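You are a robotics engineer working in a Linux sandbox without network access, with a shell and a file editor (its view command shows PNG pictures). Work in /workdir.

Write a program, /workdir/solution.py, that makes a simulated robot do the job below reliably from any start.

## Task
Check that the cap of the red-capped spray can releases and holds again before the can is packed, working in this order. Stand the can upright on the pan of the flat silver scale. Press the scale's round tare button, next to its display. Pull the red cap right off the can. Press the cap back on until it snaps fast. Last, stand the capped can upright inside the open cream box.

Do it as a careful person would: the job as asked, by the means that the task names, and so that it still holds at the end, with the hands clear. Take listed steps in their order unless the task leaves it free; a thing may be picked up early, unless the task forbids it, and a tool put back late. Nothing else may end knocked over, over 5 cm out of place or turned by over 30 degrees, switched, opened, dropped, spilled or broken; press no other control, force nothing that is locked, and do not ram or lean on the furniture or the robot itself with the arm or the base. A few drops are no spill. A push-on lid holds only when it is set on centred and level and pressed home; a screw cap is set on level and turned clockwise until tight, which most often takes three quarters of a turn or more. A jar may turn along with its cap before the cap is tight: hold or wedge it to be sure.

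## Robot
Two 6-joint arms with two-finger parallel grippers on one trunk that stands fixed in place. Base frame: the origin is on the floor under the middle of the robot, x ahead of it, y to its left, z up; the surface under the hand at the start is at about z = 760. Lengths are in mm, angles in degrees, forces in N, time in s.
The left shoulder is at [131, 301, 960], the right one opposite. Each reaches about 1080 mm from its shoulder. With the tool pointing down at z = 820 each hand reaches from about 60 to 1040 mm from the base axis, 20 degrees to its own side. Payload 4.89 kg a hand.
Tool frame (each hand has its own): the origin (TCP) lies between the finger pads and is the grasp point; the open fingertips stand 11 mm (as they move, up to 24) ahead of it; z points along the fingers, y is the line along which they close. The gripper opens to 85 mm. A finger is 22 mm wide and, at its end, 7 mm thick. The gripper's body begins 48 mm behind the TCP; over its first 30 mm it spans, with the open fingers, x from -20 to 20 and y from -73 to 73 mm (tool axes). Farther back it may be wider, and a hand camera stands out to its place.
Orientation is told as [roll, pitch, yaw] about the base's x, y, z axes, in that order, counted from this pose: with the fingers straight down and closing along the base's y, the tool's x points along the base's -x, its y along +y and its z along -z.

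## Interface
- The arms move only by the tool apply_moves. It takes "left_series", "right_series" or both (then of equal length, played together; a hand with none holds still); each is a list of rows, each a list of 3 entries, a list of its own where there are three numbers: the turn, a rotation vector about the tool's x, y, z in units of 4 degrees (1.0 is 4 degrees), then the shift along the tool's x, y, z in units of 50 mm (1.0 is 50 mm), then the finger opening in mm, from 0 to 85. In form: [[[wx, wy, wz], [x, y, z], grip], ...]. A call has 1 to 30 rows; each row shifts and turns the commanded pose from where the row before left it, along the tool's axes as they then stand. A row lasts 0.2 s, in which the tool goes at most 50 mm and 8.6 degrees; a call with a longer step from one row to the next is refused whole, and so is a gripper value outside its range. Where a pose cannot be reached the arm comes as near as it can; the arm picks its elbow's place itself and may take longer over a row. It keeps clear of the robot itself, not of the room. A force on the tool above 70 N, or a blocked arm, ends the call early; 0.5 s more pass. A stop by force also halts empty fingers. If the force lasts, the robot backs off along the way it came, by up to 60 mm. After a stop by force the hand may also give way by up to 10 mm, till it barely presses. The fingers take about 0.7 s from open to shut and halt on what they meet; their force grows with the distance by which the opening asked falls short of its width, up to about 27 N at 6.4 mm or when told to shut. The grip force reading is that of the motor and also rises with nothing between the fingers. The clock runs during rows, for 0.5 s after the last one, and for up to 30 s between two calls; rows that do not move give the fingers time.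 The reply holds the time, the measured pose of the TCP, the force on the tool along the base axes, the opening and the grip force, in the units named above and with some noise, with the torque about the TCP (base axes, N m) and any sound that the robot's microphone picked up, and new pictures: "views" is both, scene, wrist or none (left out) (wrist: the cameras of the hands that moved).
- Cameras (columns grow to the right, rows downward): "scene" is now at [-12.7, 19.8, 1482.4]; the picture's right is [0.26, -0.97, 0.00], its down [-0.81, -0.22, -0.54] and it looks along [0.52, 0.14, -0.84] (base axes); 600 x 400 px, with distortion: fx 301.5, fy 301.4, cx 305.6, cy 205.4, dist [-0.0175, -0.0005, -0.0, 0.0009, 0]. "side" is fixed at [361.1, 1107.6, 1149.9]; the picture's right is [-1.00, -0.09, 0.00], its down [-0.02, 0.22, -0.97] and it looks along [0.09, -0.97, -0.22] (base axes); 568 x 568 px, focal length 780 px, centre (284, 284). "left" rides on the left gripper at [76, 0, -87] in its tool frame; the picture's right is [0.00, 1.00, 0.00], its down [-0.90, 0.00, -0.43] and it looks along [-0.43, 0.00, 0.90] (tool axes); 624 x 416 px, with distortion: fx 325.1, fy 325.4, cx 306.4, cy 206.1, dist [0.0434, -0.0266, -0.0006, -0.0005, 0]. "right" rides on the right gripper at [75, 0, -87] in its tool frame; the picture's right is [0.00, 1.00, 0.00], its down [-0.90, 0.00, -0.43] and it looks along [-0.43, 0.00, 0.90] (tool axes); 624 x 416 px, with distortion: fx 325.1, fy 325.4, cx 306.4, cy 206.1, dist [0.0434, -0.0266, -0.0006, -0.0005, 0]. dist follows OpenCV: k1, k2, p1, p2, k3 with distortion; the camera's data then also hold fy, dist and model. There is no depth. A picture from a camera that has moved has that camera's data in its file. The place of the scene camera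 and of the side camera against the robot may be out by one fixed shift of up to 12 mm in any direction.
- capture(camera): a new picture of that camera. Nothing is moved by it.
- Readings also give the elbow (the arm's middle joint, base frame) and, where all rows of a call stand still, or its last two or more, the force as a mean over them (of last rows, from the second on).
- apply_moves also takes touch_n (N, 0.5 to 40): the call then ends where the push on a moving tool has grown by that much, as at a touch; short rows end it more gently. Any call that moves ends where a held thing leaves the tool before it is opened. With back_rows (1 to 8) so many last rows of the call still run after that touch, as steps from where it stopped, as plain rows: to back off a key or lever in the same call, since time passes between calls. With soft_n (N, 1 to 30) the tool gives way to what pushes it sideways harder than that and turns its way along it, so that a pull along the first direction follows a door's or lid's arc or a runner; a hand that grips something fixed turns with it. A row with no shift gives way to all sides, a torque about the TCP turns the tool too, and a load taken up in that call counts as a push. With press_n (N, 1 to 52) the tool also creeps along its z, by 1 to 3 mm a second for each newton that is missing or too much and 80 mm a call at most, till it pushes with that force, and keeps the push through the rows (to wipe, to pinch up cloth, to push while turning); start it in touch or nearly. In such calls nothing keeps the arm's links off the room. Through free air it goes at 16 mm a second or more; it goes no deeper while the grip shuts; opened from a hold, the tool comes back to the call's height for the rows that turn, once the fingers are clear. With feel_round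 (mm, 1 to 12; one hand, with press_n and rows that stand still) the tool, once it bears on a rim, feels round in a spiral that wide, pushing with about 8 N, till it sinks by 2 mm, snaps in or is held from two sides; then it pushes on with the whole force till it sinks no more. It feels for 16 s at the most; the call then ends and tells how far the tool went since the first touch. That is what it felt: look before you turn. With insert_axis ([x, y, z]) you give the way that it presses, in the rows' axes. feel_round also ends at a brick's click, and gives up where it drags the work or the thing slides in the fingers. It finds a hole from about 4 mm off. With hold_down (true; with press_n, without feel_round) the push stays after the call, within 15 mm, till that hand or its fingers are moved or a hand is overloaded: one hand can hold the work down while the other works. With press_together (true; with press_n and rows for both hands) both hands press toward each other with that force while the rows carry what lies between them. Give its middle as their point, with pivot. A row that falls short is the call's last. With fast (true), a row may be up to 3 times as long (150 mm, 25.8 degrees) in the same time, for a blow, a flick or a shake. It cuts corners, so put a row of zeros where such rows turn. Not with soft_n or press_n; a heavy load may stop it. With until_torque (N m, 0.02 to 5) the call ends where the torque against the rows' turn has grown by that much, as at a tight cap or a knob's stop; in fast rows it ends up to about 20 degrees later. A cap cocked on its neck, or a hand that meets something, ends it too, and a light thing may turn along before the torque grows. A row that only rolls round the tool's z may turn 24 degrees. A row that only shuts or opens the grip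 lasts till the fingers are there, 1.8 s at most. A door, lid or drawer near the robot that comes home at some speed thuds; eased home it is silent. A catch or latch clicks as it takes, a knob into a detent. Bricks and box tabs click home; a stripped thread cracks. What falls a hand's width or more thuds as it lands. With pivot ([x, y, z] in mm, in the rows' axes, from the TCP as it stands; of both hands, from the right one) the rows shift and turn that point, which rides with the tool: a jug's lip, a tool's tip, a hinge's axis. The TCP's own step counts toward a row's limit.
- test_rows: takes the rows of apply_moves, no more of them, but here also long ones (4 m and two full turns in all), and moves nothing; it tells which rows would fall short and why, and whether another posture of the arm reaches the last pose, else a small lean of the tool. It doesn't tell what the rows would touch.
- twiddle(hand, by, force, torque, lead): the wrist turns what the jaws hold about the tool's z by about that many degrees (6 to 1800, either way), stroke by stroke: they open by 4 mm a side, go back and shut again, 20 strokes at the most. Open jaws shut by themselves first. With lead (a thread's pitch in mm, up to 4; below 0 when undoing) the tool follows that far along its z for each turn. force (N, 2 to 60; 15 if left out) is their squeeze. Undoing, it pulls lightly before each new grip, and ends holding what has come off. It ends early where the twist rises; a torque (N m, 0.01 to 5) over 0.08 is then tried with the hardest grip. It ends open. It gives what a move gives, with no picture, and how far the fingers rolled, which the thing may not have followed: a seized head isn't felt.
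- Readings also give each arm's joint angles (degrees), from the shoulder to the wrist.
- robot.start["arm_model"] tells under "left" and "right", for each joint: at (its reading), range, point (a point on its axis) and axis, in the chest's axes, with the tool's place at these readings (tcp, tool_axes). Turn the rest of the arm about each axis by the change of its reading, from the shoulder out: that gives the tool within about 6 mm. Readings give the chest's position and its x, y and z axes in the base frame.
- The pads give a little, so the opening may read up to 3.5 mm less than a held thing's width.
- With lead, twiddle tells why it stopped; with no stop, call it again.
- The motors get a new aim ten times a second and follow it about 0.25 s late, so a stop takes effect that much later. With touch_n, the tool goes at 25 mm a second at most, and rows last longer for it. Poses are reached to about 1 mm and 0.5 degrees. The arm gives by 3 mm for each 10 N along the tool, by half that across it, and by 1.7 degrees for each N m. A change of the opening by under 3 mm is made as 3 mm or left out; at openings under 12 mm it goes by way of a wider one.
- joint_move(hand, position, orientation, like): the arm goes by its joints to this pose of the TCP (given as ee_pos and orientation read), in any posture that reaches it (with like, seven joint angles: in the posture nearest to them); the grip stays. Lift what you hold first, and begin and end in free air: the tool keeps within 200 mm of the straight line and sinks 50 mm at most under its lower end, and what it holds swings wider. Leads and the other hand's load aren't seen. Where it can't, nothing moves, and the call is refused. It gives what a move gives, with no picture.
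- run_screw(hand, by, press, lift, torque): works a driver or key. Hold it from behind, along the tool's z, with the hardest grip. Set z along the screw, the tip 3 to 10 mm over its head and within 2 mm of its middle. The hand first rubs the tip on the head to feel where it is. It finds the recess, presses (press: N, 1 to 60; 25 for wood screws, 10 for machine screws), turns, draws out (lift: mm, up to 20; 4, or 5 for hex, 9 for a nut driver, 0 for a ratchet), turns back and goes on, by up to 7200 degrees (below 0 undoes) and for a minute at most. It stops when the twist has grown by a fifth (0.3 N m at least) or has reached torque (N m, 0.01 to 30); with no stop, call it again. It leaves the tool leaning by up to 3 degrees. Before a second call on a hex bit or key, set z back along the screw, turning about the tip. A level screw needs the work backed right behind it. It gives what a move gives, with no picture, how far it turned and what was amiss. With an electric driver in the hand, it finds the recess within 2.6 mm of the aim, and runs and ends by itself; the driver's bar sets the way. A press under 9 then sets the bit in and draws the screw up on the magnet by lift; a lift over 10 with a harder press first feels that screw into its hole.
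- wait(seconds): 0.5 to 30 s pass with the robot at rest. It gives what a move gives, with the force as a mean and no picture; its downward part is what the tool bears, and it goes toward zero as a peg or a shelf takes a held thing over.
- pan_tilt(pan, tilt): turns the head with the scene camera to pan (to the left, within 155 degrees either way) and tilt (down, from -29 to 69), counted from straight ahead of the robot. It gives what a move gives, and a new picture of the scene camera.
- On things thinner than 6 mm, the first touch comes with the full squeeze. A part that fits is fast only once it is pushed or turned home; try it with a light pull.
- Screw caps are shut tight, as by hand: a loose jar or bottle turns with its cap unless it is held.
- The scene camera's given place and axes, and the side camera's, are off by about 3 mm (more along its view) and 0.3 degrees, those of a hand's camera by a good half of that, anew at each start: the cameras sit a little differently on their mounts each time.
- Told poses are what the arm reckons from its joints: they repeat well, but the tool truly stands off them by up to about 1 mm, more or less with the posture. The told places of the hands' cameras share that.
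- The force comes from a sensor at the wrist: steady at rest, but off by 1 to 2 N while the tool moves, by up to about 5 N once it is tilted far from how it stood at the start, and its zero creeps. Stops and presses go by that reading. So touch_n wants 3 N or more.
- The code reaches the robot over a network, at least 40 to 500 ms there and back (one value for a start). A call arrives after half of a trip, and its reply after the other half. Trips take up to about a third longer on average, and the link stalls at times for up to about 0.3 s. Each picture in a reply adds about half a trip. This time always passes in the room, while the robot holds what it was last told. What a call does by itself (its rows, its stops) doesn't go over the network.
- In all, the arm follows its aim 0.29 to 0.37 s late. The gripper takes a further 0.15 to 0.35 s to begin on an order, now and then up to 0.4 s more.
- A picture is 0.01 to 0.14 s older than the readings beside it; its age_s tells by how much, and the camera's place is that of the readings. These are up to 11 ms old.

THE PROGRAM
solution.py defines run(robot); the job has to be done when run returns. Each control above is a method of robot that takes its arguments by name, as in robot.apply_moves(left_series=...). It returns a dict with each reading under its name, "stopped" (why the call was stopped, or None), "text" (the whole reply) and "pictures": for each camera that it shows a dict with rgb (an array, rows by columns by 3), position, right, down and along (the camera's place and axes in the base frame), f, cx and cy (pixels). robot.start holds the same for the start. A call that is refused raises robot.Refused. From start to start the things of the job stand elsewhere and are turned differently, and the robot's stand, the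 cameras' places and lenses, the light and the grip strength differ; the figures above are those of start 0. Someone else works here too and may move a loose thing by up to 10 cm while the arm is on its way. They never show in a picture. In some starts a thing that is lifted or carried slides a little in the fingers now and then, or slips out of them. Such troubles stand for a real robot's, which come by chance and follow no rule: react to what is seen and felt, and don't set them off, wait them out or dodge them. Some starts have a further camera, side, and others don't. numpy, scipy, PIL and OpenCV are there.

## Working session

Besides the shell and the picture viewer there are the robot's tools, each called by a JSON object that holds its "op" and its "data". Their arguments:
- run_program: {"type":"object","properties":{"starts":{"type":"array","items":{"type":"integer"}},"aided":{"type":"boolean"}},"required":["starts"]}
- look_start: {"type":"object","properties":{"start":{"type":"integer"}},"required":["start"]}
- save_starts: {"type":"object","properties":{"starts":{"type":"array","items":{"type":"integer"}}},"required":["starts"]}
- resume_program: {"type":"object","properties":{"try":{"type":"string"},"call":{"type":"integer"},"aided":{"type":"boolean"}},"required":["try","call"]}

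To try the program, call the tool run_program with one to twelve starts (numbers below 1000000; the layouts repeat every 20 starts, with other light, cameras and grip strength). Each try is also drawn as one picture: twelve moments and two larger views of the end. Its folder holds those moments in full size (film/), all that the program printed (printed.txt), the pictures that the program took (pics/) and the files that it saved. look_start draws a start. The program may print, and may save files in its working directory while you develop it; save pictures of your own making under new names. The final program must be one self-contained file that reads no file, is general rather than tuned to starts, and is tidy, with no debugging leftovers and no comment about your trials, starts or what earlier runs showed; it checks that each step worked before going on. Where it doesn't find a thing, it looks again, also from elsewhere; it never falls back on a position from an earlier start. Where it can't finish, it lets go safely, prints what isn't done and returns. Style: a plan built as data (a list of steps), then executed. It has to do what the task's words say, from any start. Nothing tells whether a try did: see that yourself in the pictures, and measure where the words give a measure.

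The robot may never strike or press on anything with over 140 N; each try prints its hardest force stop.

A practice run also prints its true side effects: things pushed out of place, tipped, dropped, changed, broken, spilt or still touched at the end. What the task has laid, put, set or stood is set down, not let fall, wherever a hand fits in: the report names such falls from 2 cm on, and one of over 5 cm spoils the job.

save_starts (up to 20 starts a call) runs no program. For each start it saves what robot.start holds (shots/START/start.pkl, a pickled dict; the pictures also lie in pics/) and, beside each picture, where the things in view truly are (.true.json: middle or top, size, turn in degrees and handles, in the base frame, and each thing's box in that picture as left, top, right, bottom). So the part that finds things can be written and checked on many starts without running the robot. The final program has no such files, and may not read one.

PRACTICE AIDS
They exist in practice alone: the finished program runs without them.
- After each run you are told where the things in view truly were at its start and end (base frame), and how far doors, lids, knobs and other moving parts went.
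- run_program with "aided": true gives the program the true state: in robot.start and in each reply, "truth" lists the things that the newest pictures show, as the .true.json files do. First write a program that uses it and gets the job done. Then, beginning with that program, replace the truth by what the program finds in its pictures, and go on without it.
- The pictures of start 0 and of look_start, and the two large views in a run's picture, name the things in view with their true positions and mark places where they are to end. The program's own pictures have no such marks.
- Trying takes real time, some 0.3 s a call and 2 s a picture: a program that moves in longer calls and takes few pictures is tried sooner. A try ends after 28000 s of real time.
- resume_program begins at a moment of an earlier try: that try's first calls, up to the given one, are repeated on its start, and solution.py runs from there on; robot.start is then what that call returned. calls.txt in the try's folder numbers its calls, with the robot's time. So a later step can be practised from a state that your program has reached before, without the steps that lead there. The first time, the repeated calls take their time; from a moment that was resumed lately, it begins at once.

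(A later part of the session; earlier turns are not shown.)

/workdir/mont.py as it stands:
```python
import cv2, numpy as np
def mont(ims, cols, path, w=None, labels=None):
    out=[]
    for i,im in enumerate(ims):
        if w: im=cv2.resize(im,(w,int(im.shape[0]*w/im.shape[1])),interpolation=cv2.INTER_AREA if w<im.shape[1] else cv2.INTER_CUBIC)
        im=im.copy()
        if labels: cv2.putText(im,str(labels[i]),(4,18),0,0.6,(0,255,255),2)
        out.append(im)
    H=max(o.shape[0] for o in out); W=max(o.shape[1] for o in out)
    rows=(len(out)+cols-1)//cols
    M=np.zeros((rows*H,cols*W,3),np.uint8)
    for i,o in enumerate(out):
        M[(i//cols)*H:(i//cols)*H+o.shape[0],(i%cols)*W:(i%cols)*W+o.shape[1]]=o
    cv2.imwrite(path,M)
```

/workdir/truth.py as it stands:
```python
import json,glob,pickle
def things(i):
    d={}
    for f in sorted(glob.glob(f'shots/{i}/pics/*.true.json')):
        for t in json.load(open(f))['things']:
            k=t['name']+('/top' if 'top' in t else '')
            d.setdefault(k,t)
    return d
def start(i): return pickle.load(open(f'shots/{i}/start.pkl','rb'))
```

View /workdir/v/side0.png

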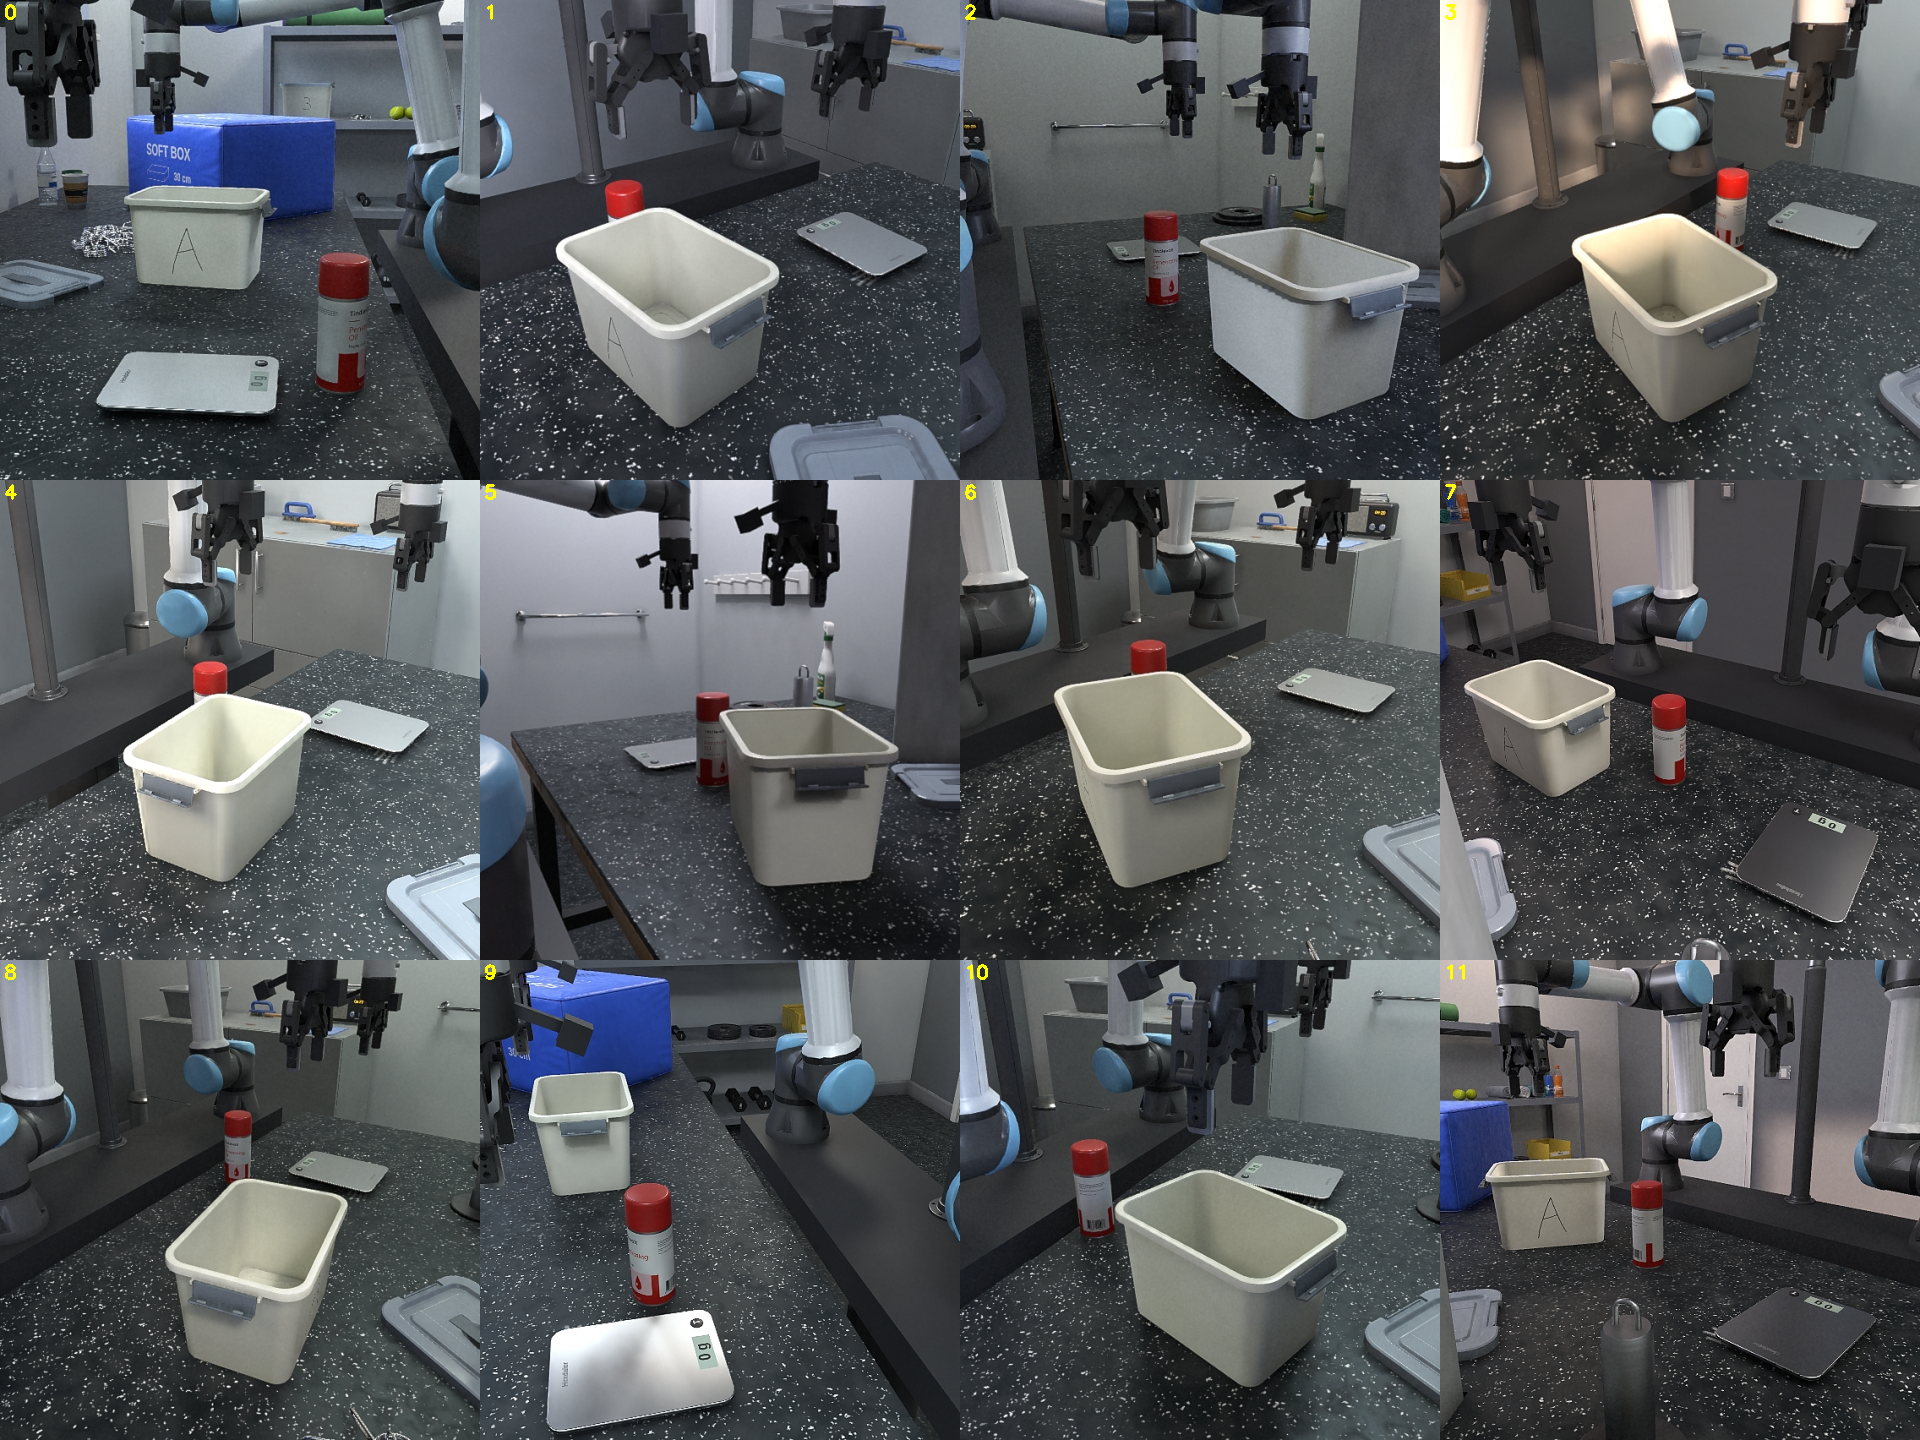

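```bash
cd /workdir; cat > kin.py <<'E'
import numpy as np
from scipy.spatial.transform import Rotation as Rot
from scipy.optimize import least_squares
R0=np.diag([-1.,1,-1])
def fk(m,q,chest=(0,0,960)):
    R=np.eye(3); t=np.zeros(3); pts=[]
    for a,p,ax,qq in zip(m['at'],m['point'],m['axis'],q):
        p=np.array(p); pts.append(R@p+t+chest)
        Rj=Rot.from_rotvec(np.array(ax)*np.radians(qq-a)).as_matrix()
        t=R@(p-Rj@p)+t; R=R@Rj
    return R@np.array(m['tcp'])+t+chest, R@np.array(m['tool_axes']).T, np.array(pts)
def ik(m,p,R,q0):
    idx=[0,1,3,4,5,6]
    def full(x):
        q=np.zeros(7); q[idx]=x; return q
    def f(x):
        pp,RR,_=fk(m,full(x))
        return np.r_[pp-p,300*Rot.from_matrix(RR@R.T).as_rotvec()]
    r=least_squares(f,np.array(q0)[idx])
    return full(r.x),np.linalg.norm(r.fun)
def tool(az,lean):
    """tool leaning by lean degrees from straight down toward azimuth az; camera (x) on the side it leans to (up)"""
    return Rot.from_euler('z',az,degrees=True).as_matrix()@Rot.from_euler('y',-lean,degrees=True).as_matrix()@np.diag([1.,-1,-1])
def path(m,p0,R0_,p1,R1,q,n=12):
    rv=Rot.from_matrix(R1@R0_.T).as_rotvec()
    for k in range(1,n+1):
        s=k/n
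        q,e=ik(m,p0+(p1-p0)*s,Rot.from_rotvec(rv*s).as_matrix()@R0_,q)
    return q,e
E
python3 -c "
from kin import *
from truth import *
np.set_printoptions(precision=0,suppress=True,linewidth=160)
s=start(1); m=s['arm_model']['left']
p0,Ra,_=fk(m,m['at'])
for pan in [(518,320),(568,220)]:
  for az in (-80,-90,-110):
    for lean in (70,90):
        p1=np.array([*pan,855.]); R1=tool(az,lean)
        q,e=path(m,p0,Ra,p1,R1,m['at'])
        print(pan,az,lean,q,round(e,1),fk(m,q)[2][3:].tolist().__len__(),fk(m,q)[2][3:].ravel())
m=s['arm_model']['right']
p0,Ra,_=fk(m,m['at'])
for pan in [(518,220),(518,320),(568,270),(568,320)]:
  for z in (910,1000,1120):
    for lean in (0,10,15,20):
        az=np.degrees(np.arctan2(pan[1]+420,pan[0]-60))
        p1=np.array([*pan,z]); R1=Rot.from_euler('z',az,degrees=True).as_matrix()@Rot.from_euler('y',-lean,degrees=True).as_matrix()@R0
        q,e=path(m,p0,Ra,p1,R1,m['at'])
        print(pan,z,lean,q,round(e,1),fk(m,q)[2][3:].ravel())
"
```

```text
(518, 320) -80 70 [-34.  22.   0. 129. 102.  31.  37.] 0.0 4 [ 194.  503. 1355.  352.  612. 1013.  424.  507. 1013.  495.  451.  904.]
(518, 320) -80 90 [-36.  35.   0. 119.  64.  26.  -0.] 0.0 4 [ 262.  559. 1307.  401.  661.  955.  476.  558.  955.  493.  460.  855.]
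(518, 320) -90 70 [-32.  25.   0. 121.  90.  37.  29.] 0.0 4 [ 216.  509. 1345.  403.  625. 1020.  470.  517. 1020.  518.  454.  904.]
(518, 320) -90 90 [-33.  38.   0. 112.  60.  33.  -0.] 0.0 4 [ 283.  559. 1294.  448.  668.  955.  518.  562.  955.  518.  462.  855.]
(518, 320) -110 70 [-26.  32.   0. 106.  75.  49.  18.] 0.0 4 [ 266.  513. 1320.  499.  628. 1027.  555.  514. 1027.  564.  445.  904.]
(518, 320) -110 90 [-27.  44.   0.  97.  52.  47.  -0.] 0.0 4 [ 328.  550. 1264.  543.  660.  955.  601.  547.  955.  567.  454.  855.]
(568, 220) -80 70 [-20.  28.   0. 128. 131.  22.  64.] 0.0 4 [ 248.  479. 1336.  400.  533.  979.  443.  414.  979.  545.  351.  904.]
(568, 220) -80 90 [-21.  37.   0. 114.  61.  11.  -0.] 0.0 4 [ 303.  507. 1298.  480.  577.  955.  526.  458.  955.  543.  360.  855.]
(568, 220) -90 70 [-18.  29.   0. 119. 106.  27.  46.] 0.0 4 [ 255.  477. 1333.  456.  544. 1003.  496.  424. 1003.  568.  354.  904.]
(568, 220) -90 90 [-20.  41.   0. 106.  57.  20.  -0.] 0.0 4 [ 322.  508. 1283.  525.  581.  955.  568.  462.  955.  568.  362.  855.]
(568, 220) -110 70 [-15.  35.   0. 101.  79.  39.  26.] 0.0 4 [ 300.  475. 1306.  562.  543. 1022.  594.  420. 1022.  614.  345.  904.]
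(568, 220) -110 90 [-16.  48.   0.  90.  48.  36.  -0.] 0.0 4 [ 364.  498. 1246.  616.  570.  955.  651.  447.  955.  617.  354.  855.]
(518, 220) 910 0 [ 45.  45.   0.  62. 106.  90. -10.] 0.0 [ 268. -205. 1262.  536.   59. 1152.  447.  150. 1152.  518.  220. 1052.]
(518, 220) 910 10 [ 44.  40.   0.  73. 123.  88. -10.] 0.0 [ 252. -225. 1285.  511.   26. 1131.  423.  117. 1131.  504.  200. 1050.]
(518, 220) 910 15 [ 44.  38.   0.  78. 131.  87. -10.] 0.0 [ 246. -232. 1293.  499.   10. 1118.  412.  102. 1118.  497.  190. 1047.]
(518, 220) 910 20 [ 43.  37.   0.  83. 139.  86. -10.] 0.0 [ 242. -238. 1299.  489.   -4. 1104.  401.   88. 1104.  490.  180. 1044.]
(518, 220) 1000 0 [ 45.  42.   0.  53.  95.  90. -10.] 0.0 [ 258. -215. 1275.  536.   59. 1242.  447.  150. 1242.  518.  220. 1142.]
(518, 220) 1000 10 [ 44.  36.   0.  66. 112.  88. -10.] 0.0 [ 235. -241. 1303.  511.   26. 1221.  423.  117. 1221.  504.  200. 1140.]
(518, 220) 1000 15 [ 44.  34.   0.  72. 120.  87. -10.] 0.0 [ 227. -251. 1313.  499.   10. 1208.  412.  102. 1208.  497.  190. 1137.]
(518, 220) 1000 20 [ 43.  32.   0.  77. 128.  86. -10.] 0.0 [ 219. -260. 1320.  489.   -4. 1194.  401.   88. 1194.  490.  180. 1134.]
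(518, 220) 1120 0 [ 45.  44.   0.  32.  76.  90. -10.] 0.0 [ 266. -207. 1265.  536.   59. 1362.  447.  150. 1362.  518.  220. 1262.]
(518, 220) 1120 10 [ 44.  35.   0.  50.  95.  88. -10.] 0.0 [ 230. -246. 1308.  511.   26. 1341.  423.  117. 1341.  504.  200. 1260.]
(518, 220) 1120 15 [ 44.  32.   0.  57. 104.  87. -10.] 0.0 [ 216. -261. 1322.  499.   10. 1328.  412.  102. 1328.  497.  190. 1257.]
(518, 220) 1120 20 [ 43.  29.   0.  64. 112.  86. -10.] 0.0 [ 204. -274. 1332.  489.   -4. 1314.  401.   88. 1314.  490.  180. 1254.]
(518, 320) 910 0 [49. 60.  0. 33. 93. 90. -9.] 0.0 [ 294. -136. 1172.  549.  161. 1152.  453.  244. 1152.  518.  320. 1052.]
(518, 320) 910 10 [ 49.  52.   0.  51. 113.  88.  -9.] 0.0 [ 276. -161. 1219.  527.  127. 1131.  431.  210. 1131.  505.  299. 1050.]
(518, 320) 910 15 [ 49.  50.   0.  57. 122.  88.  -9.] 0.0 [ 269. -171. 1234.  517.  110. 1118.  421.  194. 1118.  499.  289. 1047.]
(518, 320) 910 20 [ 48.  48.   0.  63. 131.  87.  -9.] 0.0 [ 264. -179. 1244.  507.   95. 1104.  412.  179. 1104.  492.  279. 1044.]
(518, 320) 1000 0 [49. 63.  0. 14. 77. 90. -9.] 0.0 [ 300. -129. 1155.  549.  161. 1242.  453.  244. 1242.  518.  320. 1142.]
(518, 320) 1000 10 [ 49.  50.   0.  41. 101.  88.  -9.] 0.0 [ 269. -169. 1232.  527.  127. 1221.  431.  210. 1221.  505.  299. 1140.]
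(518, 320) 1000 15 [ 49.  47.   0.  49. 111.  88.  -9.] 0.0 [ 259. -182. 1251.  517.  110. 1208.  421.  194. 1208.  499.  289. 1137.]
(518, 320) 1000 20 [ 48.  44.   0.  56. 120.  87.  -9.] 0.0 [ 251. -194. 1265.  507.   95. 1194.  412.  179. 1194.  492.  279. 1134.]
(518, 320) 1120 0 [49. 62.  0. -0. 66. 89. -9.] 31.8 [ 301. -132. 1159.  528.  129. 1343.  432.  213. 1343.  501.  294. 1251.]
(518, 320) 1120 10 [49. 57.  0. 11. 77. 88. -9.] 0.0 [ 289. -147. 1191.  527.  127. 1341.  431.  210. 1341.  505.  299. 1260.]
(518, 320) 1120 15 [49. 48.  0. 29. 92. 88. -9.] 0.0 [ 264. -177. 1243.  517.  110. 1328.  421.  194. 1328.  499.  289. 1257.]
(518, 320) 1120 20 [ 48.  43.   0.  40. 103.  87.  -9.] 0.0 [ 249. -196. 1268.  507.   95. 1314.  412.  179. 1314.  492.  279. 1254.]
(568, 270) 910 0 [45. 57.  0. 39. 96. 90. -9.] 0.0 [ 309. -165. 1192.  586.  109. 1152.  497.  200. 1152.  568.  270. 1052.]
(568, 270) 910 10 [ 44.  50.   0.  55. 115.  88.  -9.] 0.0 [ 289. -188. 1232.  561.   76. 1131.  472.  167. 1131.  553.  250. 1050.]
(568, 270) 910 15 [ 44.  48.   0.  61. 124.  87.  -9.] 0.0 [ 282. -196. 1245.  549.   61. 1118.  461.  152. 1118.  546.  240. 1047.]
(568, 270) 910 20 [ 44.  46.   0.  67. 132.  87.  -9.] 0.0 [ 277. -203. 1255.  538.   46. 1104.  451.  138. 1104.  539.  231. 1044.]
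(568, 270) 1000 0 [45. 57.  0. 25. 82. 90. -9.] 0.0 [ 310. -164. 1189.  586.  109. 1242.  497.  200. 1242.  568.  270. 1142.]
(568, 270) 1000 10 [ 44.  48.   0.  46. 104.  88.  -9.] 0.0 [ 280. -196. 1247.  561.   76. 1221.  472.  167. 1221.  553.  250. 1140.]
(568, 270) 1000 15 [ 44.  45.   0.  54. 113.  87.  -9.] 0.0 [ 270. -208. 1263.  549.   61. 1208.  461.  152. 1208.  546.  240. 1137.]
(568, 270) 1000 20 [ 44.  42.   0.  60. 122.  87.  -9.] 0.0 [ 261. -218. 1276.  538.   46. 1194.  451.  138. 1194.  539.  231. 1134.]
(568, 270) 1120 0 [44. 62.  0. -0. 64. 90. -9.] 22.9 [ 322. -154. 1162.  569.   88. 1349.  480.  178. 1349.  555.  252. 1254.]
(568, 270) 1120 10 [44. 51.  0. 22. 83. 88. -9.] 0.0 [ 292. -185. 1228.  561.   76. 1341.  472.  167. 1341.  553.  250. 1260.]
(568, 270) 1120 15 [44. 45.  0. 35. 95. 87. -9.] 0.0 [ 271. -207. 1261.  549.   61. 1328.  461.  152. 1328.  546.  240. 1257.]
(568, 270) 1120 20 [ 44.  41.   0.  45. 105.  87.  -9.] 0.0 [ 256. -223. 1282.  538.   46. 1314.  451.  138. 1314.  539.  231. 1254.]
(568, 320) 910 0 [47. 69.  0. 14. 84. 90. -9.] 0.0 [ 326. -125. 1110.  593.  160. 1152.  500.  247. 1152.  568.  320. 1052.]
(568, 320) 910 10 [ 47.  58.   0.  41. 108.  88.  -9.] 0.0 [ 302. -155. 1188.  569.  126. 1131.  476.  214. 1131.  554.  300. 1050.]
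(568, 320) 910 15 [ 46.  54.   0.  49. 118.  88.  -9.] 0.0 [ 294. -165. 1207.  558.  111. 1118.  466.  198. 1118.  547.  290. 1047.]
(568, 320) 910 20 [ 46.  52.   0.  55. 127.  87.  -9.] 0.0 [ 288. -174. 1221.  547.   96. 1104.  456.  184. 1104.  541.  280. 1044.]
(568, 320) 1000 0 [47. 70.  0. -0. 72. 90. -9.] 14.5 [ 329. -124. 1103.  582.  145. 1235.  489.  232. 1235.  560.  308. 1138.]
(568, 320) 1000 10 [47. 57.  0. 29. 96. 88. -9.] 0.0 [ 300. -157. 1193.  569.  126. 1221.  476.  214. 1221.  554.  300. 1140.]
(568, 320) 1000 15 [ 46.  52.   0.  40. 107.  88.  -9.] 0.0 [ 287. -173. 1221.  558.  111. 1208.  466.  198. 1208.  547.  290. 1137.]
(568, 320) 1000 20 [ 46.  49.   0.  48. 116.  87.  -9.] 0.0 [ 277. -185. 1239.  547.   96. 1194.  456.  184. 1194.  541.  280. 1134.]
(568, 320) 1120 0 [46. 63.  0. -0. 69. 89. -9.] 50.1 [ 316. -141. 1154.  557.  111. 1333.  465.  199. 1333.  540.  280. 1244.]
(568, 320) 1120 10 [46. 63.  0. -0. 75. 88. -9.] 15.8 [ 316. -141. 1153.  558.  111. 1331.  466.  199. 1331.  545.  287. 1254.]
(568, 320) 1120 15 [46. 60.  0.  7. 82. 88. -9.] 0.0 [ 308. -150. 1175.  558.  111. 1328.  466.  198. 1328.  547.  290. 1257.]
(568, 320) 1120 20 [46. 50.  0. 28. 98. 87. -9.] 0.0 [ 281. -180. 1233.  547.   96. 1314.  456.  184. 1314.  541.  280. 1254.]
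```

```bash
cd /workdir; cat > base.py <<'E'
import numpy as np, cv2
from scipy.spatial.transform import Rotation
DOWN = np.diag([-1.0, 1.0, -1.0])
UP = np.array([0.0,0.0,1.0])
def rot(axis, deg):
    return Rotation.from_euler(axis, deg, degrees=True).as_matrix()
def leaning(az, lean):
    return rot("z", az) @ rot("y", -lean) @ DOWN
class Rig:
    def __init__(self, robot):
        self.robot = robot
        self.last = robot.start
        self.grip = {h: min(85.0,robot.start[h+"_finger_gap"]) for h in ("left","right")}
    def pos(self, h): return np.array(self.last[h+"_ee_pos"], float)
    def axes(self, h): return rot("xyz", self.last[h+"_orientation"]) @ DOWN
    def show(self, h, tag=""):
        r=self.last
        extra=[l for l in r["text"].split("\n") if not l.startswith(("left_","right_","clock","chest","head"))]
        print(tag, h, "t%.1f"%r["clock"], r[h+"_ee_pos"], r[h+"_orientation"], "F",r[h+"_ft_force"], "T",r[h+"_wrist_torque"], "gap",r[h+"_finger_gap"], r[h+"_grasp_force"], "stop",r["stopped"], " | ".join(extra)[:400])
    def rows(self, h, pos, axes, grip, step, turn):
        p0, R0 = self.pos(h), self.axes(h)
        pos = p0 if pos is None else np.asarray(pos,float)
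        axes = R0 if axes is None else axes
        w = Rotation.from_matrix(R0.T @ axes).as_rotvec()
        n = int(max(1, np.ceil(np.linalg.norm(pos-p0)/step), np.ceil(np.degrees(np.linalg.norm(w))/turn)))
        out=[]; R=R0
        for k in range(n):
            out.append([(np.degrees(w)/n/4).tolist(), (R.T@(pos-p0)/n/50).tolist(), grip])
            R = R @ Rotation.from_rotvec(w/n).as_matrix()
        return out
    def move(self, h, pos=None, axes=None, grip=None, step=40, turn=7.5, tag="", still=0, **kw):
        if grip is not None: self.grip[h]=grip
        rows=self.rows(h,pos,axes,self.grip[h],step,turn)+[[[0,0,0],[0,0,0],self.grip[h]]]*still
        for k in range(0,len(rows),30):
            self.last=self.robot.apply_moves(**{h+"_series":rows[k:k+30]}, **kw)
            if self.last["stopped"]: break
        self.show(h,tag)
        return self.last
    def cap(self, c):
        r=self.robot.capture(camera=c)
        return r
E
cat > exp1.py <<'E'
def tr(r,name,key="centre"):
    t=r["truth"]
    if isinstance(t,dict): t=t["things"]
    for x in t:
        if x["name"]==name and key in x: return np.array(x[key],float)
def run(robot):
    g=Rig(robot)
    can=tr(robot.start,"penetrating oil can"); pan=tr(robot.start,"kitchen scale pan","top"); btn=tr(robot.start,"kitchen scale tare button"); box=tr(robot.start,"A-marked box")
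    print(can,pan,btn,box)
    g.move("right",[450,-450,1150],leaning(0,0))
    g.move("left",[pan[0]-20,pan[1],1000],leaning(0,0),views="wrist",tag="over pan")
    R=leaning(-40,0)
    g.move("left",[can[0],can[1],1060],R,views="wrist",tag="over can")
    print(g.last["text"])
    g.move("left",[can[0],can[1],980],R,views="wrist",tag="over can")
    g.move("left",[can[0],can[1],896],R,step=25,views="wrist",tag="down")
    g.move("left",grip=0,tag="shut")
    g.last=robot.wait(seconds=0.5); g.show("left","wait")
    g.move("left",[can[0],can[1],936],R,step=20,tag="lift",still=3,views="wrist")
    g.last=robot.wait(seconds=1); g.show("left","wait"); print(g.last["text"])
    g.move("left",[pan[0],pan[1],926],leaning(0,0),step=30,tag="carry",still=3)
    g.move("left",[pan[0],pan[1],905],step=4,tag="touch",touch_n=4)
    print(g.last["text"])
    g.move("left",grip=85,tag="open")
    g.move("left",[pan[0],pan[1],1000],tag="up")
    g.move("left",[btn[0],btn[1],1000],grip=0,tag="over btn",views="wrist")
    g.move("left",[btn[0],btn[1],860],tag="over btn",views="wrist")
    g.move("left",[btn[0],btn[1],815],tag="over btn",views="wrist")
    g.move("left",[btn[0],btn[1],795],step=3,tag="press",touch_n=8)
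    print(g.last["text"]); print(tr(g.last,"kitchen scale tare button"))
    g.move("left",[btn[0],btn[1],860],tag="over btn",views="wrist")
    g.move("left",[btn[0],btn[1],1020],grip=85,tag="up")
    S=leaning(-105,0)@rot("z",180)
    S=rot("z",-105)@rot("y",-85)@np.diag([1.,-1,-1])
    d=S[:,2]
    hold=np.array([pan[0],pan[1],860])
    g.move("left",hold-d*130+UP*140,S,tag="side high")
    print(g.last["left_joint angles"])
    g.move("left",hold-d*130,S,tag="side",views="wrist",still=3)
    g.move("left",hold,S,step=25,tag="in",views="wrist",still=3)
    g.move("left",grip=0,tag="shut",still=3)
    az=np.degrees(np.arctan2(pan[1]+420,pan[0]-60)); Q=leaning(az,12)
    g.move("right",[pan[0],pan[1],1040],Q,tag="over",views="wrist",still=3)
    g.move("right",[pan[0],pan[1],932],Q,step=25,tag="down",still=3)
    g.move("right",grip=0,tag="shut",still=3); g.show("left")
    g.cap("side"); g.cap("left")
    for k in range(12):
        g.move("right",g.pos("right")+UP*3,tag="pull",still=2); print("   L",g.last["left_ee_pos"],g.last["left_ft_force"],g.last["left_finger_gap"])
    g.move("right",g.pos("right")+UP*40,tag="pull",still=2,views="both")
    g.cap("side"); g.cap("left")
    g.move("right",[pan[0],pan[1],944],step=20,tag="back",still=2)
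    g.cap("left")
    for k in range(12):
        g.move("right",g.pos("right")-UP*2,tag="push",still=2); print("   L",g.last["left_ee_pos"],g.last["left_ft_force"],g.last["left_finger_gap"])
        if g.last["right_ft_force"][2]>50: break
    g.cap("side"); g.cap("left")
E
cat base.py exp1.py > solution.py
```

```text
(no output)
```

{"op": "run_program", "data": {"starts": [7], "aided": true}}

```text
start 7: the program ran to its end; ended at 100 s after 59 calls; force stops 0; side effects: lubricant is still touched; lubricant/cap is still touched; picture: runs/002_start7/film.png
truly, at the start (base frame, mm): penetrating oil can middle [429.0, -51.0, 841.0], turned -145.0 degrees; kitchen scale pan top [518.0, 270.0, 778.0], turned -90.0 degrees; kitchen scale tare button middle [414.0, 215.0, 779.0], slid to -0.0 (shut 0.0, open 2.0); A-marked box top [523.0, -299.0, 763.0], turned 83.0 degrees; A-marked box rear latch middle [540.0, -160.0, 911.0], turned to 165.0 degrees (shut 0.0, open 165.0); grey latch tongue middle [542.0, -150.0, 904.0], turned to 0.0 degrees (shut 0.0, open 20.0); A-marked box middle [523.0, -299.0, 848.0], turned 83.0 degrees; lid middle [429.0, -51.0, 913.0], turned -145.0 degrees; grey latch tongue middle [504.0, -448.0, 904.0], turned to 0.0 degrees (shut 0.0, open 20.0); kitchen scale middle [500.0, 270.0, 769.0], turned -90.0 degrees; loading pin middle [840.0, 270.0, 855.0], turned -70.0 degrees
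truly, at the end (base frame, mm): penetrating oil can middle [517.0, 270.0, 859.0], turned -106.0 degrees; kitchen scale pan top [518.0, 270.0, 778.0], turned -90.0 degrees; kitchen scale tare button middle [414.0, 215.0, 779.0], slid to -0.0 (shut 0.0, open 2.0); lid middle [517.0, 270.0, 931.0], turned -106.0 degrees; kitchen scale middle [500.0, 270.0, 769.0], turned -90.0 degrees; loading pin middle [840.0, 270.0, 855.0], turned -70.0 degrees; grey latch tongue middle [542.0, -150.0, 904.0], turned to 0.0 degrees (shut 0.0, open 20.0); A-marked box rear latch middle [540.0, -160.0, 911.0], turned to 165.0 degrees (shut 0.0, open 165.0)
truly, parts that move: kitchen scale tare button slides from 0 (shut) to 2 (open) mm: -0 at the start, -0 to 1.6 on the way, -0 at the end; A-marked box rear latch turns from 0 (shut) to 165 (open) degrees: 165 at the start, 165 to 165 on the way, 165 at the end; grey latch tongue turns from 0 (shut) to 20 (open) degrees: 0 at the start, 0 to 0 on the way, 0 at the end; grey latch tongue turns from 0 (shut) to 20 (open) degrees: 0 at the start, 0 to 0 on the way, 0 at the end; grey latch tongue turns from 0 (shut) to 20 (open) degrees: 0 at the start, 0 to 0 on the way, 0 at the end
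he tool's z of: [180.0, -160.0]
   L [517.8, 270.4, 859.6] [3.6, -3.3, -2.2] 65.6
push right t85.6 [517.8, 269.6, 937.6] [-0.3, -12.1, 56.5] F [0.5, 0.2, 0.2] T [-0.03, 0.02, -0.01] gap 65.6 40.5 stop None right joints allow a turn about the tool's z of: [180.0, -160.0]
   L [517.8, 270.4, 859.6] [2.9, -3.1, -2.1] 65.6
push right t87.1 [517.8, 269.9, 935.5] [-0.3, -12.1, 56.5] F [0.1, 0.5, 0.2] T [-0.07, -0.03, -0.01] gap 65.6 40.7 stop None right joints allow a turn about the tool's z of: [180.0, -160.0]
   L [517.8, 270.4, 859.6] [2.5, -3.8, -1.3] 65.6
push right t88.5 [517.8, 269.7, 933.6] [-0.2, -12.1, 56.5] F [-0.6, 0.3, -0.1] T [-0.03, 0.0, -0.01] gap 65.6 39.9 stop None right joints allow a turn about the tool's z of: [180.0, -160.0]
   L [517.9, 270.4, 859.6] [3.0, -3.3, -2.3] 65.6
push right t90.0 [517.8, 269.8, 933.3] [-0.3, -12.1, 56.5] F [0.3, 0.7, 3.2] T [-0.1, 0.02, -0.01] gap 65.6 40.0 stop None right joints allow a turn about the tool's z of: [180.0, -160.0]
   L [517.9, 270.4, 859.6] [3.9, -2.9, -2.0] 65.6
push right t91.4 [517.8, 269.9, 933.2] [-0.3, -12.2, 56.5] F [-0.2, 0.2, 7.0] T [-0.05, 0.03, -0.01] gap 65.6 40.6 stop None right joints allow a turn about the tool's z of: [180.0, -160.0]
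   L [517.9, 270.5, 859.6] [3.4, -4.0, -2.5] 65.6
push right t92.9 [517.8, 270.1, 933.2] [-0.3, -12.2, 56.5] F [-0.8, 0.0, 8.0] T [-0.11, 0.07, -0.02] gap 65.6 41.0 stop None right joints allow a turn about the tool's z of: [180.0, -160.0]
   L [517.9, 270.6, 859.6] [3.1, -4.2, -1.4] 65.6
push right t94.3 [517.5, 270.4, 933.2] [-0.3, -12.3, 56.5] F [-0.7, 0.0, 12.5] T [-0.16, 0.04, -0.01] gap 65.6 40.8 stop None right joints allow a turn about the tool's z of: [180.0, -160.0]
   L [517.9, 270.7, 859.6] [4.6, -1.9, -2.5] 65.6
push right t95.8 [517.2, 270.3, 932.2] [-0.2, -12.3, 56.5] F [-2.3, -2.4, 16.6] T [-0.18, 0.05, -0.03] gap 65.6 40.8 stop None right joints allow a turn about the tool's z of: [180.0, -160.0] | heard: snap
   L [518.0, 270.8, 859.6] [4.8, -1.6, -2.2] 65.6
push right t97.3 [517.2, 270.4, 932.2] [-0.2, -12.4, 56.6] F [-4.3, -2.5, 20.3] T [-0.17, 0.15, -0.01] gap 65.6 40.7 stop None right joints allow a turn about the tool's z of: [180.0, -160.0]
   L [518.0, 270.9, 859.6] [4.8, -1.9, -2.2] 65.6
push right t98.8 [517.2, 270.4, 932.2] [-0.3, -12.4, 56.6] F [-5.0, -2.4, 23.8] T [-0.22, 0.15, -0.03] gap 65.6 41.3 stop None right joints allow a turn about the tool's z of: [180.0, -160.0]
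   L [518.0, 271.0, 859.6] [4.5, -0.9, -2.4] 65.6
```

```bash
cd /workdir/runs/002_start7; ls . pics film | head -80 | tr '\n' ' '; sed -e 's/[a-z]* joints allow a turn about the tool.s z of: \[[^]]*\]//' printed.txt | grep -v -E '^(left_|right_|chest|head|clock)' | head -62 | cut -c1-260
```

```text
.: calls.txt film film.png pics printed.txt solution.py  film: 00_0s.png 01_13s.png 02_21s.png 03_33s.png 04_46s.png 05_53s.png 06_65s.png 07_70s.png 08_78s.png 09_89s.png 10_94s.png 11_100s.png  pics: 000_left.json 000_left.png 000_right.json 000_right.png 000_scene.json 000_scene.png 000_side.json 000_side.png 002_left.json 002_left.png 003_left.json 003_left.png 005_left.json 005_left.png 006_left.json 006_left.png 010_left.json 010_left.png 017_left.json 017_left.png 019_left.json 019_left.png 020_left.json 020_left.png 023_left.json 023_left.png 027_left.json 027_left.png 028_left.json 028_left.png 031_right.json 031_right.png 035_side.json 035_side.png 037_left.json 037_left.png 053_right.json 053_right.png 053_scene.json 053_scene.png 054_side.json 054_side.png 055_left.json 055_left.png 057_left.json 057_left.png 073_side.json 073_side.png 074_left.json 074_left.png [429. -51. 841.] [518. 270. 778.] [414. 215. 779.] [ 523. -299.  848.]
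 right t2.2 [450.1, -450.1, 1150.3] [0.2, -0.1, 0.0] F [0.4, 0.0, -0.1] T [-0.01, 0.04, -0.01] gap 85.1 0.0 stop None 
over pan left t4.0 [497.3, 269.9, 1000.0] [0.0, -0.1, 0.0] F [0.3, -0.1, 0.4] T [0.04, 0.05, 0.02] gap 85.1 0.1 stop None 
over can left t7.0 [429.6, -51.0, 1060.0] [0.1, 0.0, -39.9] F [0.0, 0.0, -0.5] T [0.01, 0.02, 0.0] gap 85.1 0.1 stop None 

over can left t8.6 [428.9, -50.6, 980.1] [0.0, 0.0, -39.8] F [-0.1, -0.1, 0.3] T [0.03, -0.01, 0.03] gap 85.1 0.1 stop None 
down left t10.4 [429.3, -50.7, 895.8] [0.0, 0.1, -40.3] F [-0.4, -0.4, 0.1] T [0.06, -0.05, 0.02] gap 85.1 0.0 stop None 
shut left t12.6 [428.9, -51.2, 897.0] [0.0, 0.1, -40.3] F [-0.8, -0.2, 2.4] T [0.04, 0.0, 0.03] gap 72.8 38.7 stop None 
wait left t13.9 [428.9, -51.2, 897.0] [0.0, 0.1, -40.3] F [-1.0, -0.3, 2.4] T [0.02, -0.01, 0.03] gap 72.8 37.9 stop None 
lift left t15.7 [429.3, -50.9, 935.3] [0.0, 0.0, -39.8] F [0.1, -0.3, -3.9] T [0.05, -0.01, -0.01] gap 72.8 37.4 stop None 
wait left t17.6 [429.3, -50.9, 935.2] [0.0, 0.0, -39.8] F [-0.1, -0.1, -3.9] T [0.02, -0.02, -0.01] gap 72.8 37.6 stop None 
carry left t21.5 [518.3, 269.7, 924.7] [0.0, -0.1, -0.2] F [-0.1, -0.6, -3.7] T [0.1, -0.02, 0.0] gap 72.4 37.1 stop None 
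touch left t23.1 [518.8, 269.5, 915.4] [0.0, -0.1, -0.3] F [0.1, -0.3, -2.1] T [0.05, 0.0, 0.01] gap 72.4 37.5 stop stopped in row 5 (left hand): the force on the tool changed by as much as was asked; the commanded pose now lies on the row's line, as far along

stopped in row 5 (left hand): the force on the tool changed by as much as was asked; the commanded pose now lies on the row's line, as far along as the tool got
open left t24.8 [518.8, 269.5, 915.4] [0.0, -0.1, -0.3] F [-0.1, -0.2, 0.1] T [0.03, -0.01, 0.01] gap 85.1 0.0 stop None 
up left t26.4 [517.7, 270.5, 1000.4] [0.0, -0.2, -0.3] F [0.1, -0.3, -0.4] T [0.05, 0.02, -0.02] gap 85.1 0.0 stop None 
over btn left t27.9 [413.5, 213.9, 999.9] [0.0, -0.2, -0.2] F [0.6, 0.2, -0.3] T [-0.01, 0.1, -0.01] gap 0.0 30.4 stop None 
over btn left t29.7 [414.1, 215.3, 860.1] [-0.1, 0.0, -0.2] F [-0.1, -0.1, 0.0] T [0.02, -0.01, 0.01] gap 0.0 29.9 stop None 
over btn left t31.1 [413.5, 215.4, 815.0] [-0.1, -0.1, -0.2] F [0.0, -0.3, 0.1] T [0.03, 0.01, 0.01] gap 0.0 30.3 stop None 
press left t33.4 [414.4, 215.4, 802.9] [-0.1, -0.1, -0.2] F [0.6, -0.1, 2.0] T [0.03, 0.03, 0.0] gap 0.0 30.2 stop stopped in row 7 (left hand): the force on the tool changed by as much as was asked; the commanded pose now lies on the row's line, as far along 

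heard: click
stopped in row 7 (left hand): the force on the tool changed by as much as was asked; the commanded pose now lies on the row's line, as far along as the tool got
[414. 215. 777.]
over btn left t34.6 [413.6, 214.2, 859.6] [-0.2, -0.1, -0.2] F [0.2, -0.3, -0.5] T [0.05, 0.02, -0.02] gap 0.0 30.4 stop None 
up left t36.6 [414.9, 214.2, 1020.3] [-0.2, -0.1, -0.2] F [0.1, -0.3, -0.9] T [0.04, 0.01, -0.02] gap 85.1 0.0 stop None 
side high left t40.5 [551.2, 395.9, 1011.4] [4.5, 84.9, 79.5] F [2.0, -4.0, -2.0] T [-0.32, 0.2, -0.5] gap 85.1 0.1 stop None 
[-33.7, 31.5, 0.0, 87.6, 35.8, 49.0, 4.8]
side left t42.7 [552.2, 394.8, 871.1] [-1.6, 85.0, 73.3] F [2.4, -3.8, -2.0] T [-0.3, 0.23, -0.54] gap 85.1 0.1 stop None 
in left t45.5 [517.9, 270.2, 859.6] [-1.4, 85.1, 73.8] F [2.6, -3.5, -2.2] T [-0.34, 0.24, -0.55] gap 85.1 0.0 stop None 
shut left t47.9 [518.0, 270.4, 859.6] [-1.4, 85.1, 73.9] F [2.5, -4.6, -1.0] T [-0.28, 0.22, -0.59] gap 65.6 40.5 stop None 
over right t53.2 [518.1, 270.3, 1039.4] [0.1, -11.9, 56.4] F [0.4, 0.5, 0.3] T [-0.07, 0.01, -0.02] gap 85.1 0.0 stop None 
down right t55.8 [517.9, 269.6, 932.1] [0.1, -11.9, 56.4] F [0.1, 0.2, 0.4] T [-0.05, -0.01, -0.01] gap 85.1 0.1 stop None 
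shut right t58.0 [516.9, 269.7, 932.3] [-0.3, -12.1, 56.5] F [-0.7, 0.2, 0.6] T [-0.05, 0.07, 0.0] gap 65.6 40.9 stop None 
 left t58.0 [518.2, 270.4, 859.6] [-1.3, 85.1, 74.0] F [3.3, -3.7, -2.2] T [-0.33, 0.27, -0.55] gap 65.6 40.4 stop None 
pull right t60.2 [517.2, 269.7, 932.6] [-0.2, -12.0, 56.5] F [-1.0, 0.3, -4.8] T [-0.02, 0.11, 0.02] gap 65.6 40.3 stop None 
   L [518.3, 270.4, 859.9] [4.4, -3.8, 0.1] 65.6
pull right t61.7 [517.2, 270.0, 933.7] [-0.2, -12.0, 56.5] F [-0.6, -0.1, -11.6] T [-0.02, 0.07, 0.0] gap 65.6 40.8 stop None 
   L [518.2, 270.5, 861.3] [4.1, -3.4, 6.1] 65.6
pull right t63.2 [518.0, 269.8, 940.7] [-0.3, -12.1, 56.5] F [0.0, -0.2, 0.2] T [0.02, -0.05, -0.03] gap 65.6 40.1 stop None  | heard: pop
   L [517.7, 270.6, 859.6] [2.6, -2.9, -2.1] 65.6
pull right t64.6 [518.1, 269.7, 943.9] [-0.3, -12.1, 56.5] F [0.8, 0.3, 0.1] T [-0.05, 0.08, -0.01] gap 65.6 40.5 stop None 
   L [517.8, 270.6, 859.6] [2.2, -2.6, -2.2] 65.6
pull right t66.1 [518.1, 269.8, 946.8] [-0.3, -12.1, 56.5] F [0.4, -0.1, -0.1] T [0.01, 0.01, -0.04] gap 65.6 40.8 stop None 
   L [517.8, 270.6, 859.6] [2.1, -2.9, -2.1] 65.6
pull right t67.5 [518.0, 269.9, 950.0] [-0.3, -12.1, 56.5] F [0.2, 0.4, -0.2] T [-0.05, -0.01, -0.04] gap 65.6 40.7 stop None 
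   L [517.8, 270.6, 859.6] [1.9, -3.0, -2.4] 65.6
pull right t69.0 [518.1, 269.7, 952.7] [-0.3, -12.1, 56.5] F [0.4, 0.1, 0.2] T [-0.01, 0.01, -0.03] gap 65.6 40.7 stop None 
   L [517.8, 270.6, 859.6] [2.3, -3.0, -2.3] 65.6
pull right t70.5 [518.0, 269.8, 955.9] [-0.3, -12.1, 56.5] F [0.1, 1.0, 0.1] T [-0.14, -0.03, -0.07] gap 65.6 41.0 stop None 
   L [517.8, 270.5, 859.6] [2.4, -3.0, -2.1] 65.6
pull right t71.9 [517.8, 269.6, 958.8] [-0.3, -12.1, 56.5] F [0.1, 0.6, 0.0] T [-0.09, -0.03, -0.05] gap 65.6 40.2 stop None 
   L [517.8, 270.5, 859.6] [2.4, -2.9, -2.5] 65.6
pull right t73.4 [518.0, 269.8, 961.7] [-0.3, -12.1, 56.5] F [0.4, 0.5, -0.1] T [-0.08, 0.01, -0.03] gap 65.6 40.9 stop None 
   L [517.8, 270.5, 859.6] [2.5, -3.1, -2.5] 65.6
pull right t74.8 [518.1, 270.0, 964.5] [-0.3, -12.1, 56.5] F [0.4, 0.5, -0.4] T [-0.06, 0.02, -0.03] gap 65.6 40.4 stop None 
   L [517.8, 270.5, 859.6] [2.9, -3.1, -2.0] 65.6
pull right t76.3 [517.9, 269.9, 967.8] [-0.3, -12.1, 56.5] F [0.3, 0.6, -0.1] T [-0.08, 0.01, -0.03] gap 65.6 41.0 stop None 
   L [517.8, 270.5, 859.6] [2.9, -3.3, -2.0] 65.6
pull right t77.7 [517.9, 269.9, 1007.4] [-0.3, -12.1, 56.5] F [0.3, 0.6, 0.0] T [-0.08, 0.0, -0.02] gap 65.6 41.0 stop None 
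back right t80.9 [517.9, 269.6, 943.7] [-0.3, -12.1, 56.5] F [-0.2, 0.4, 0.5] T [-0.07, -0.06, -0.01] gap 65.6 39.8 stop None 
```

View /workdir/runs/002_start7/film.png

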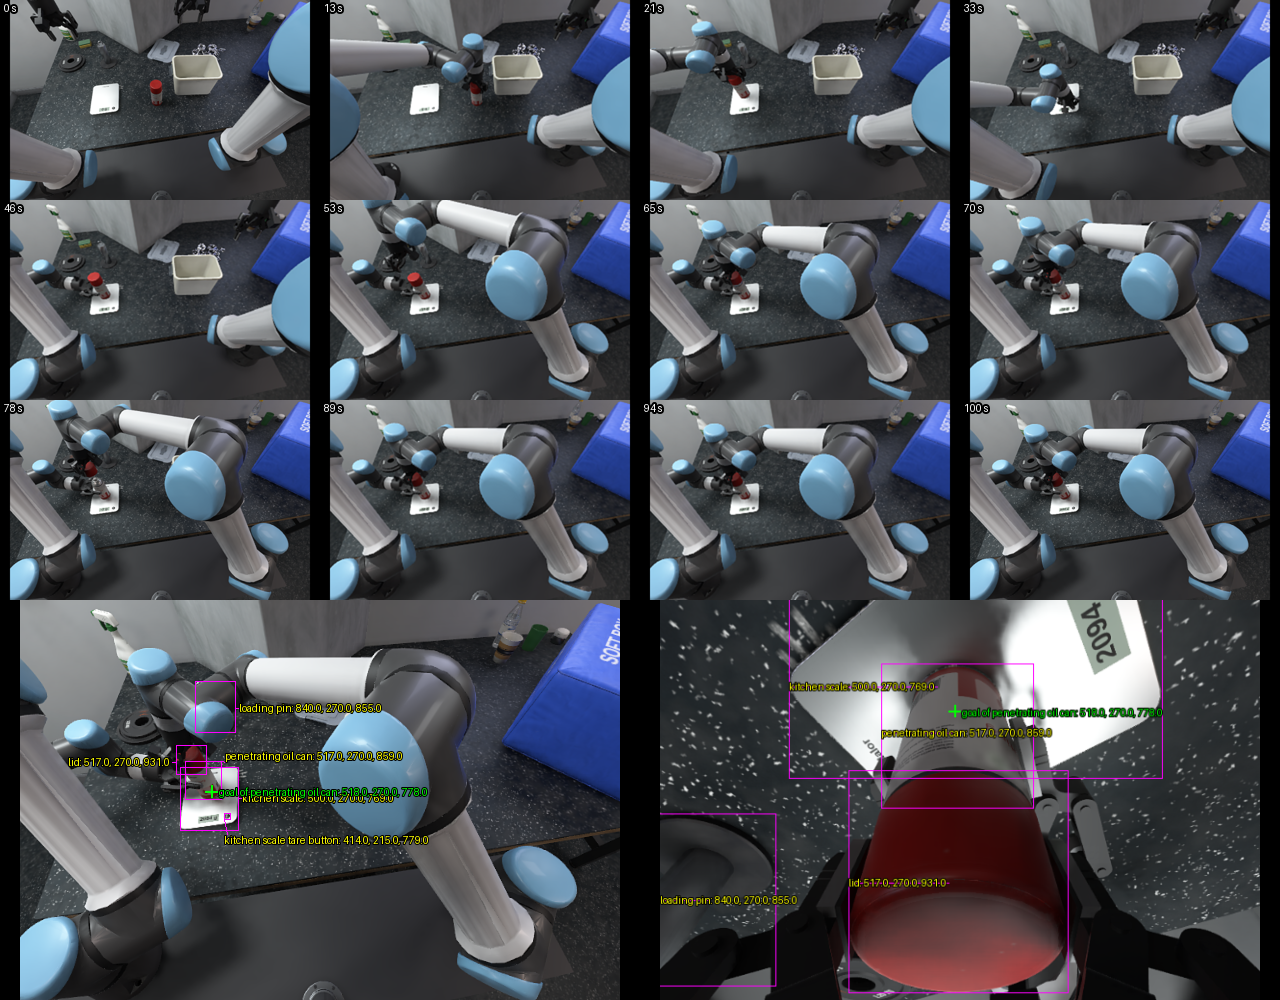

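```bash
cd /workdir; cat > m.py <<'E'
import sys,glob,os
from mont import *
# usage: m.py rundir cols width names...
d=sys.argv[1]; cols=int(sys.argv[2]); w=int(sys.argv[3])
fs=[]
for n in sys.argv[4:]: fs+=sorted(glob.glob(f'{d}/pics/{n}*.png'))
mont([cv2.imread(f) for f in fs],cols,'v/m.png',w=w,labels=[os.path.basename(f)[:-4] for f in fs])
E
python3 m.py runs/002_start7 3 560 002 003 005 010 017 019 023 027 031 037 053_r 055 057 054 074
```

```text
(no output)
```

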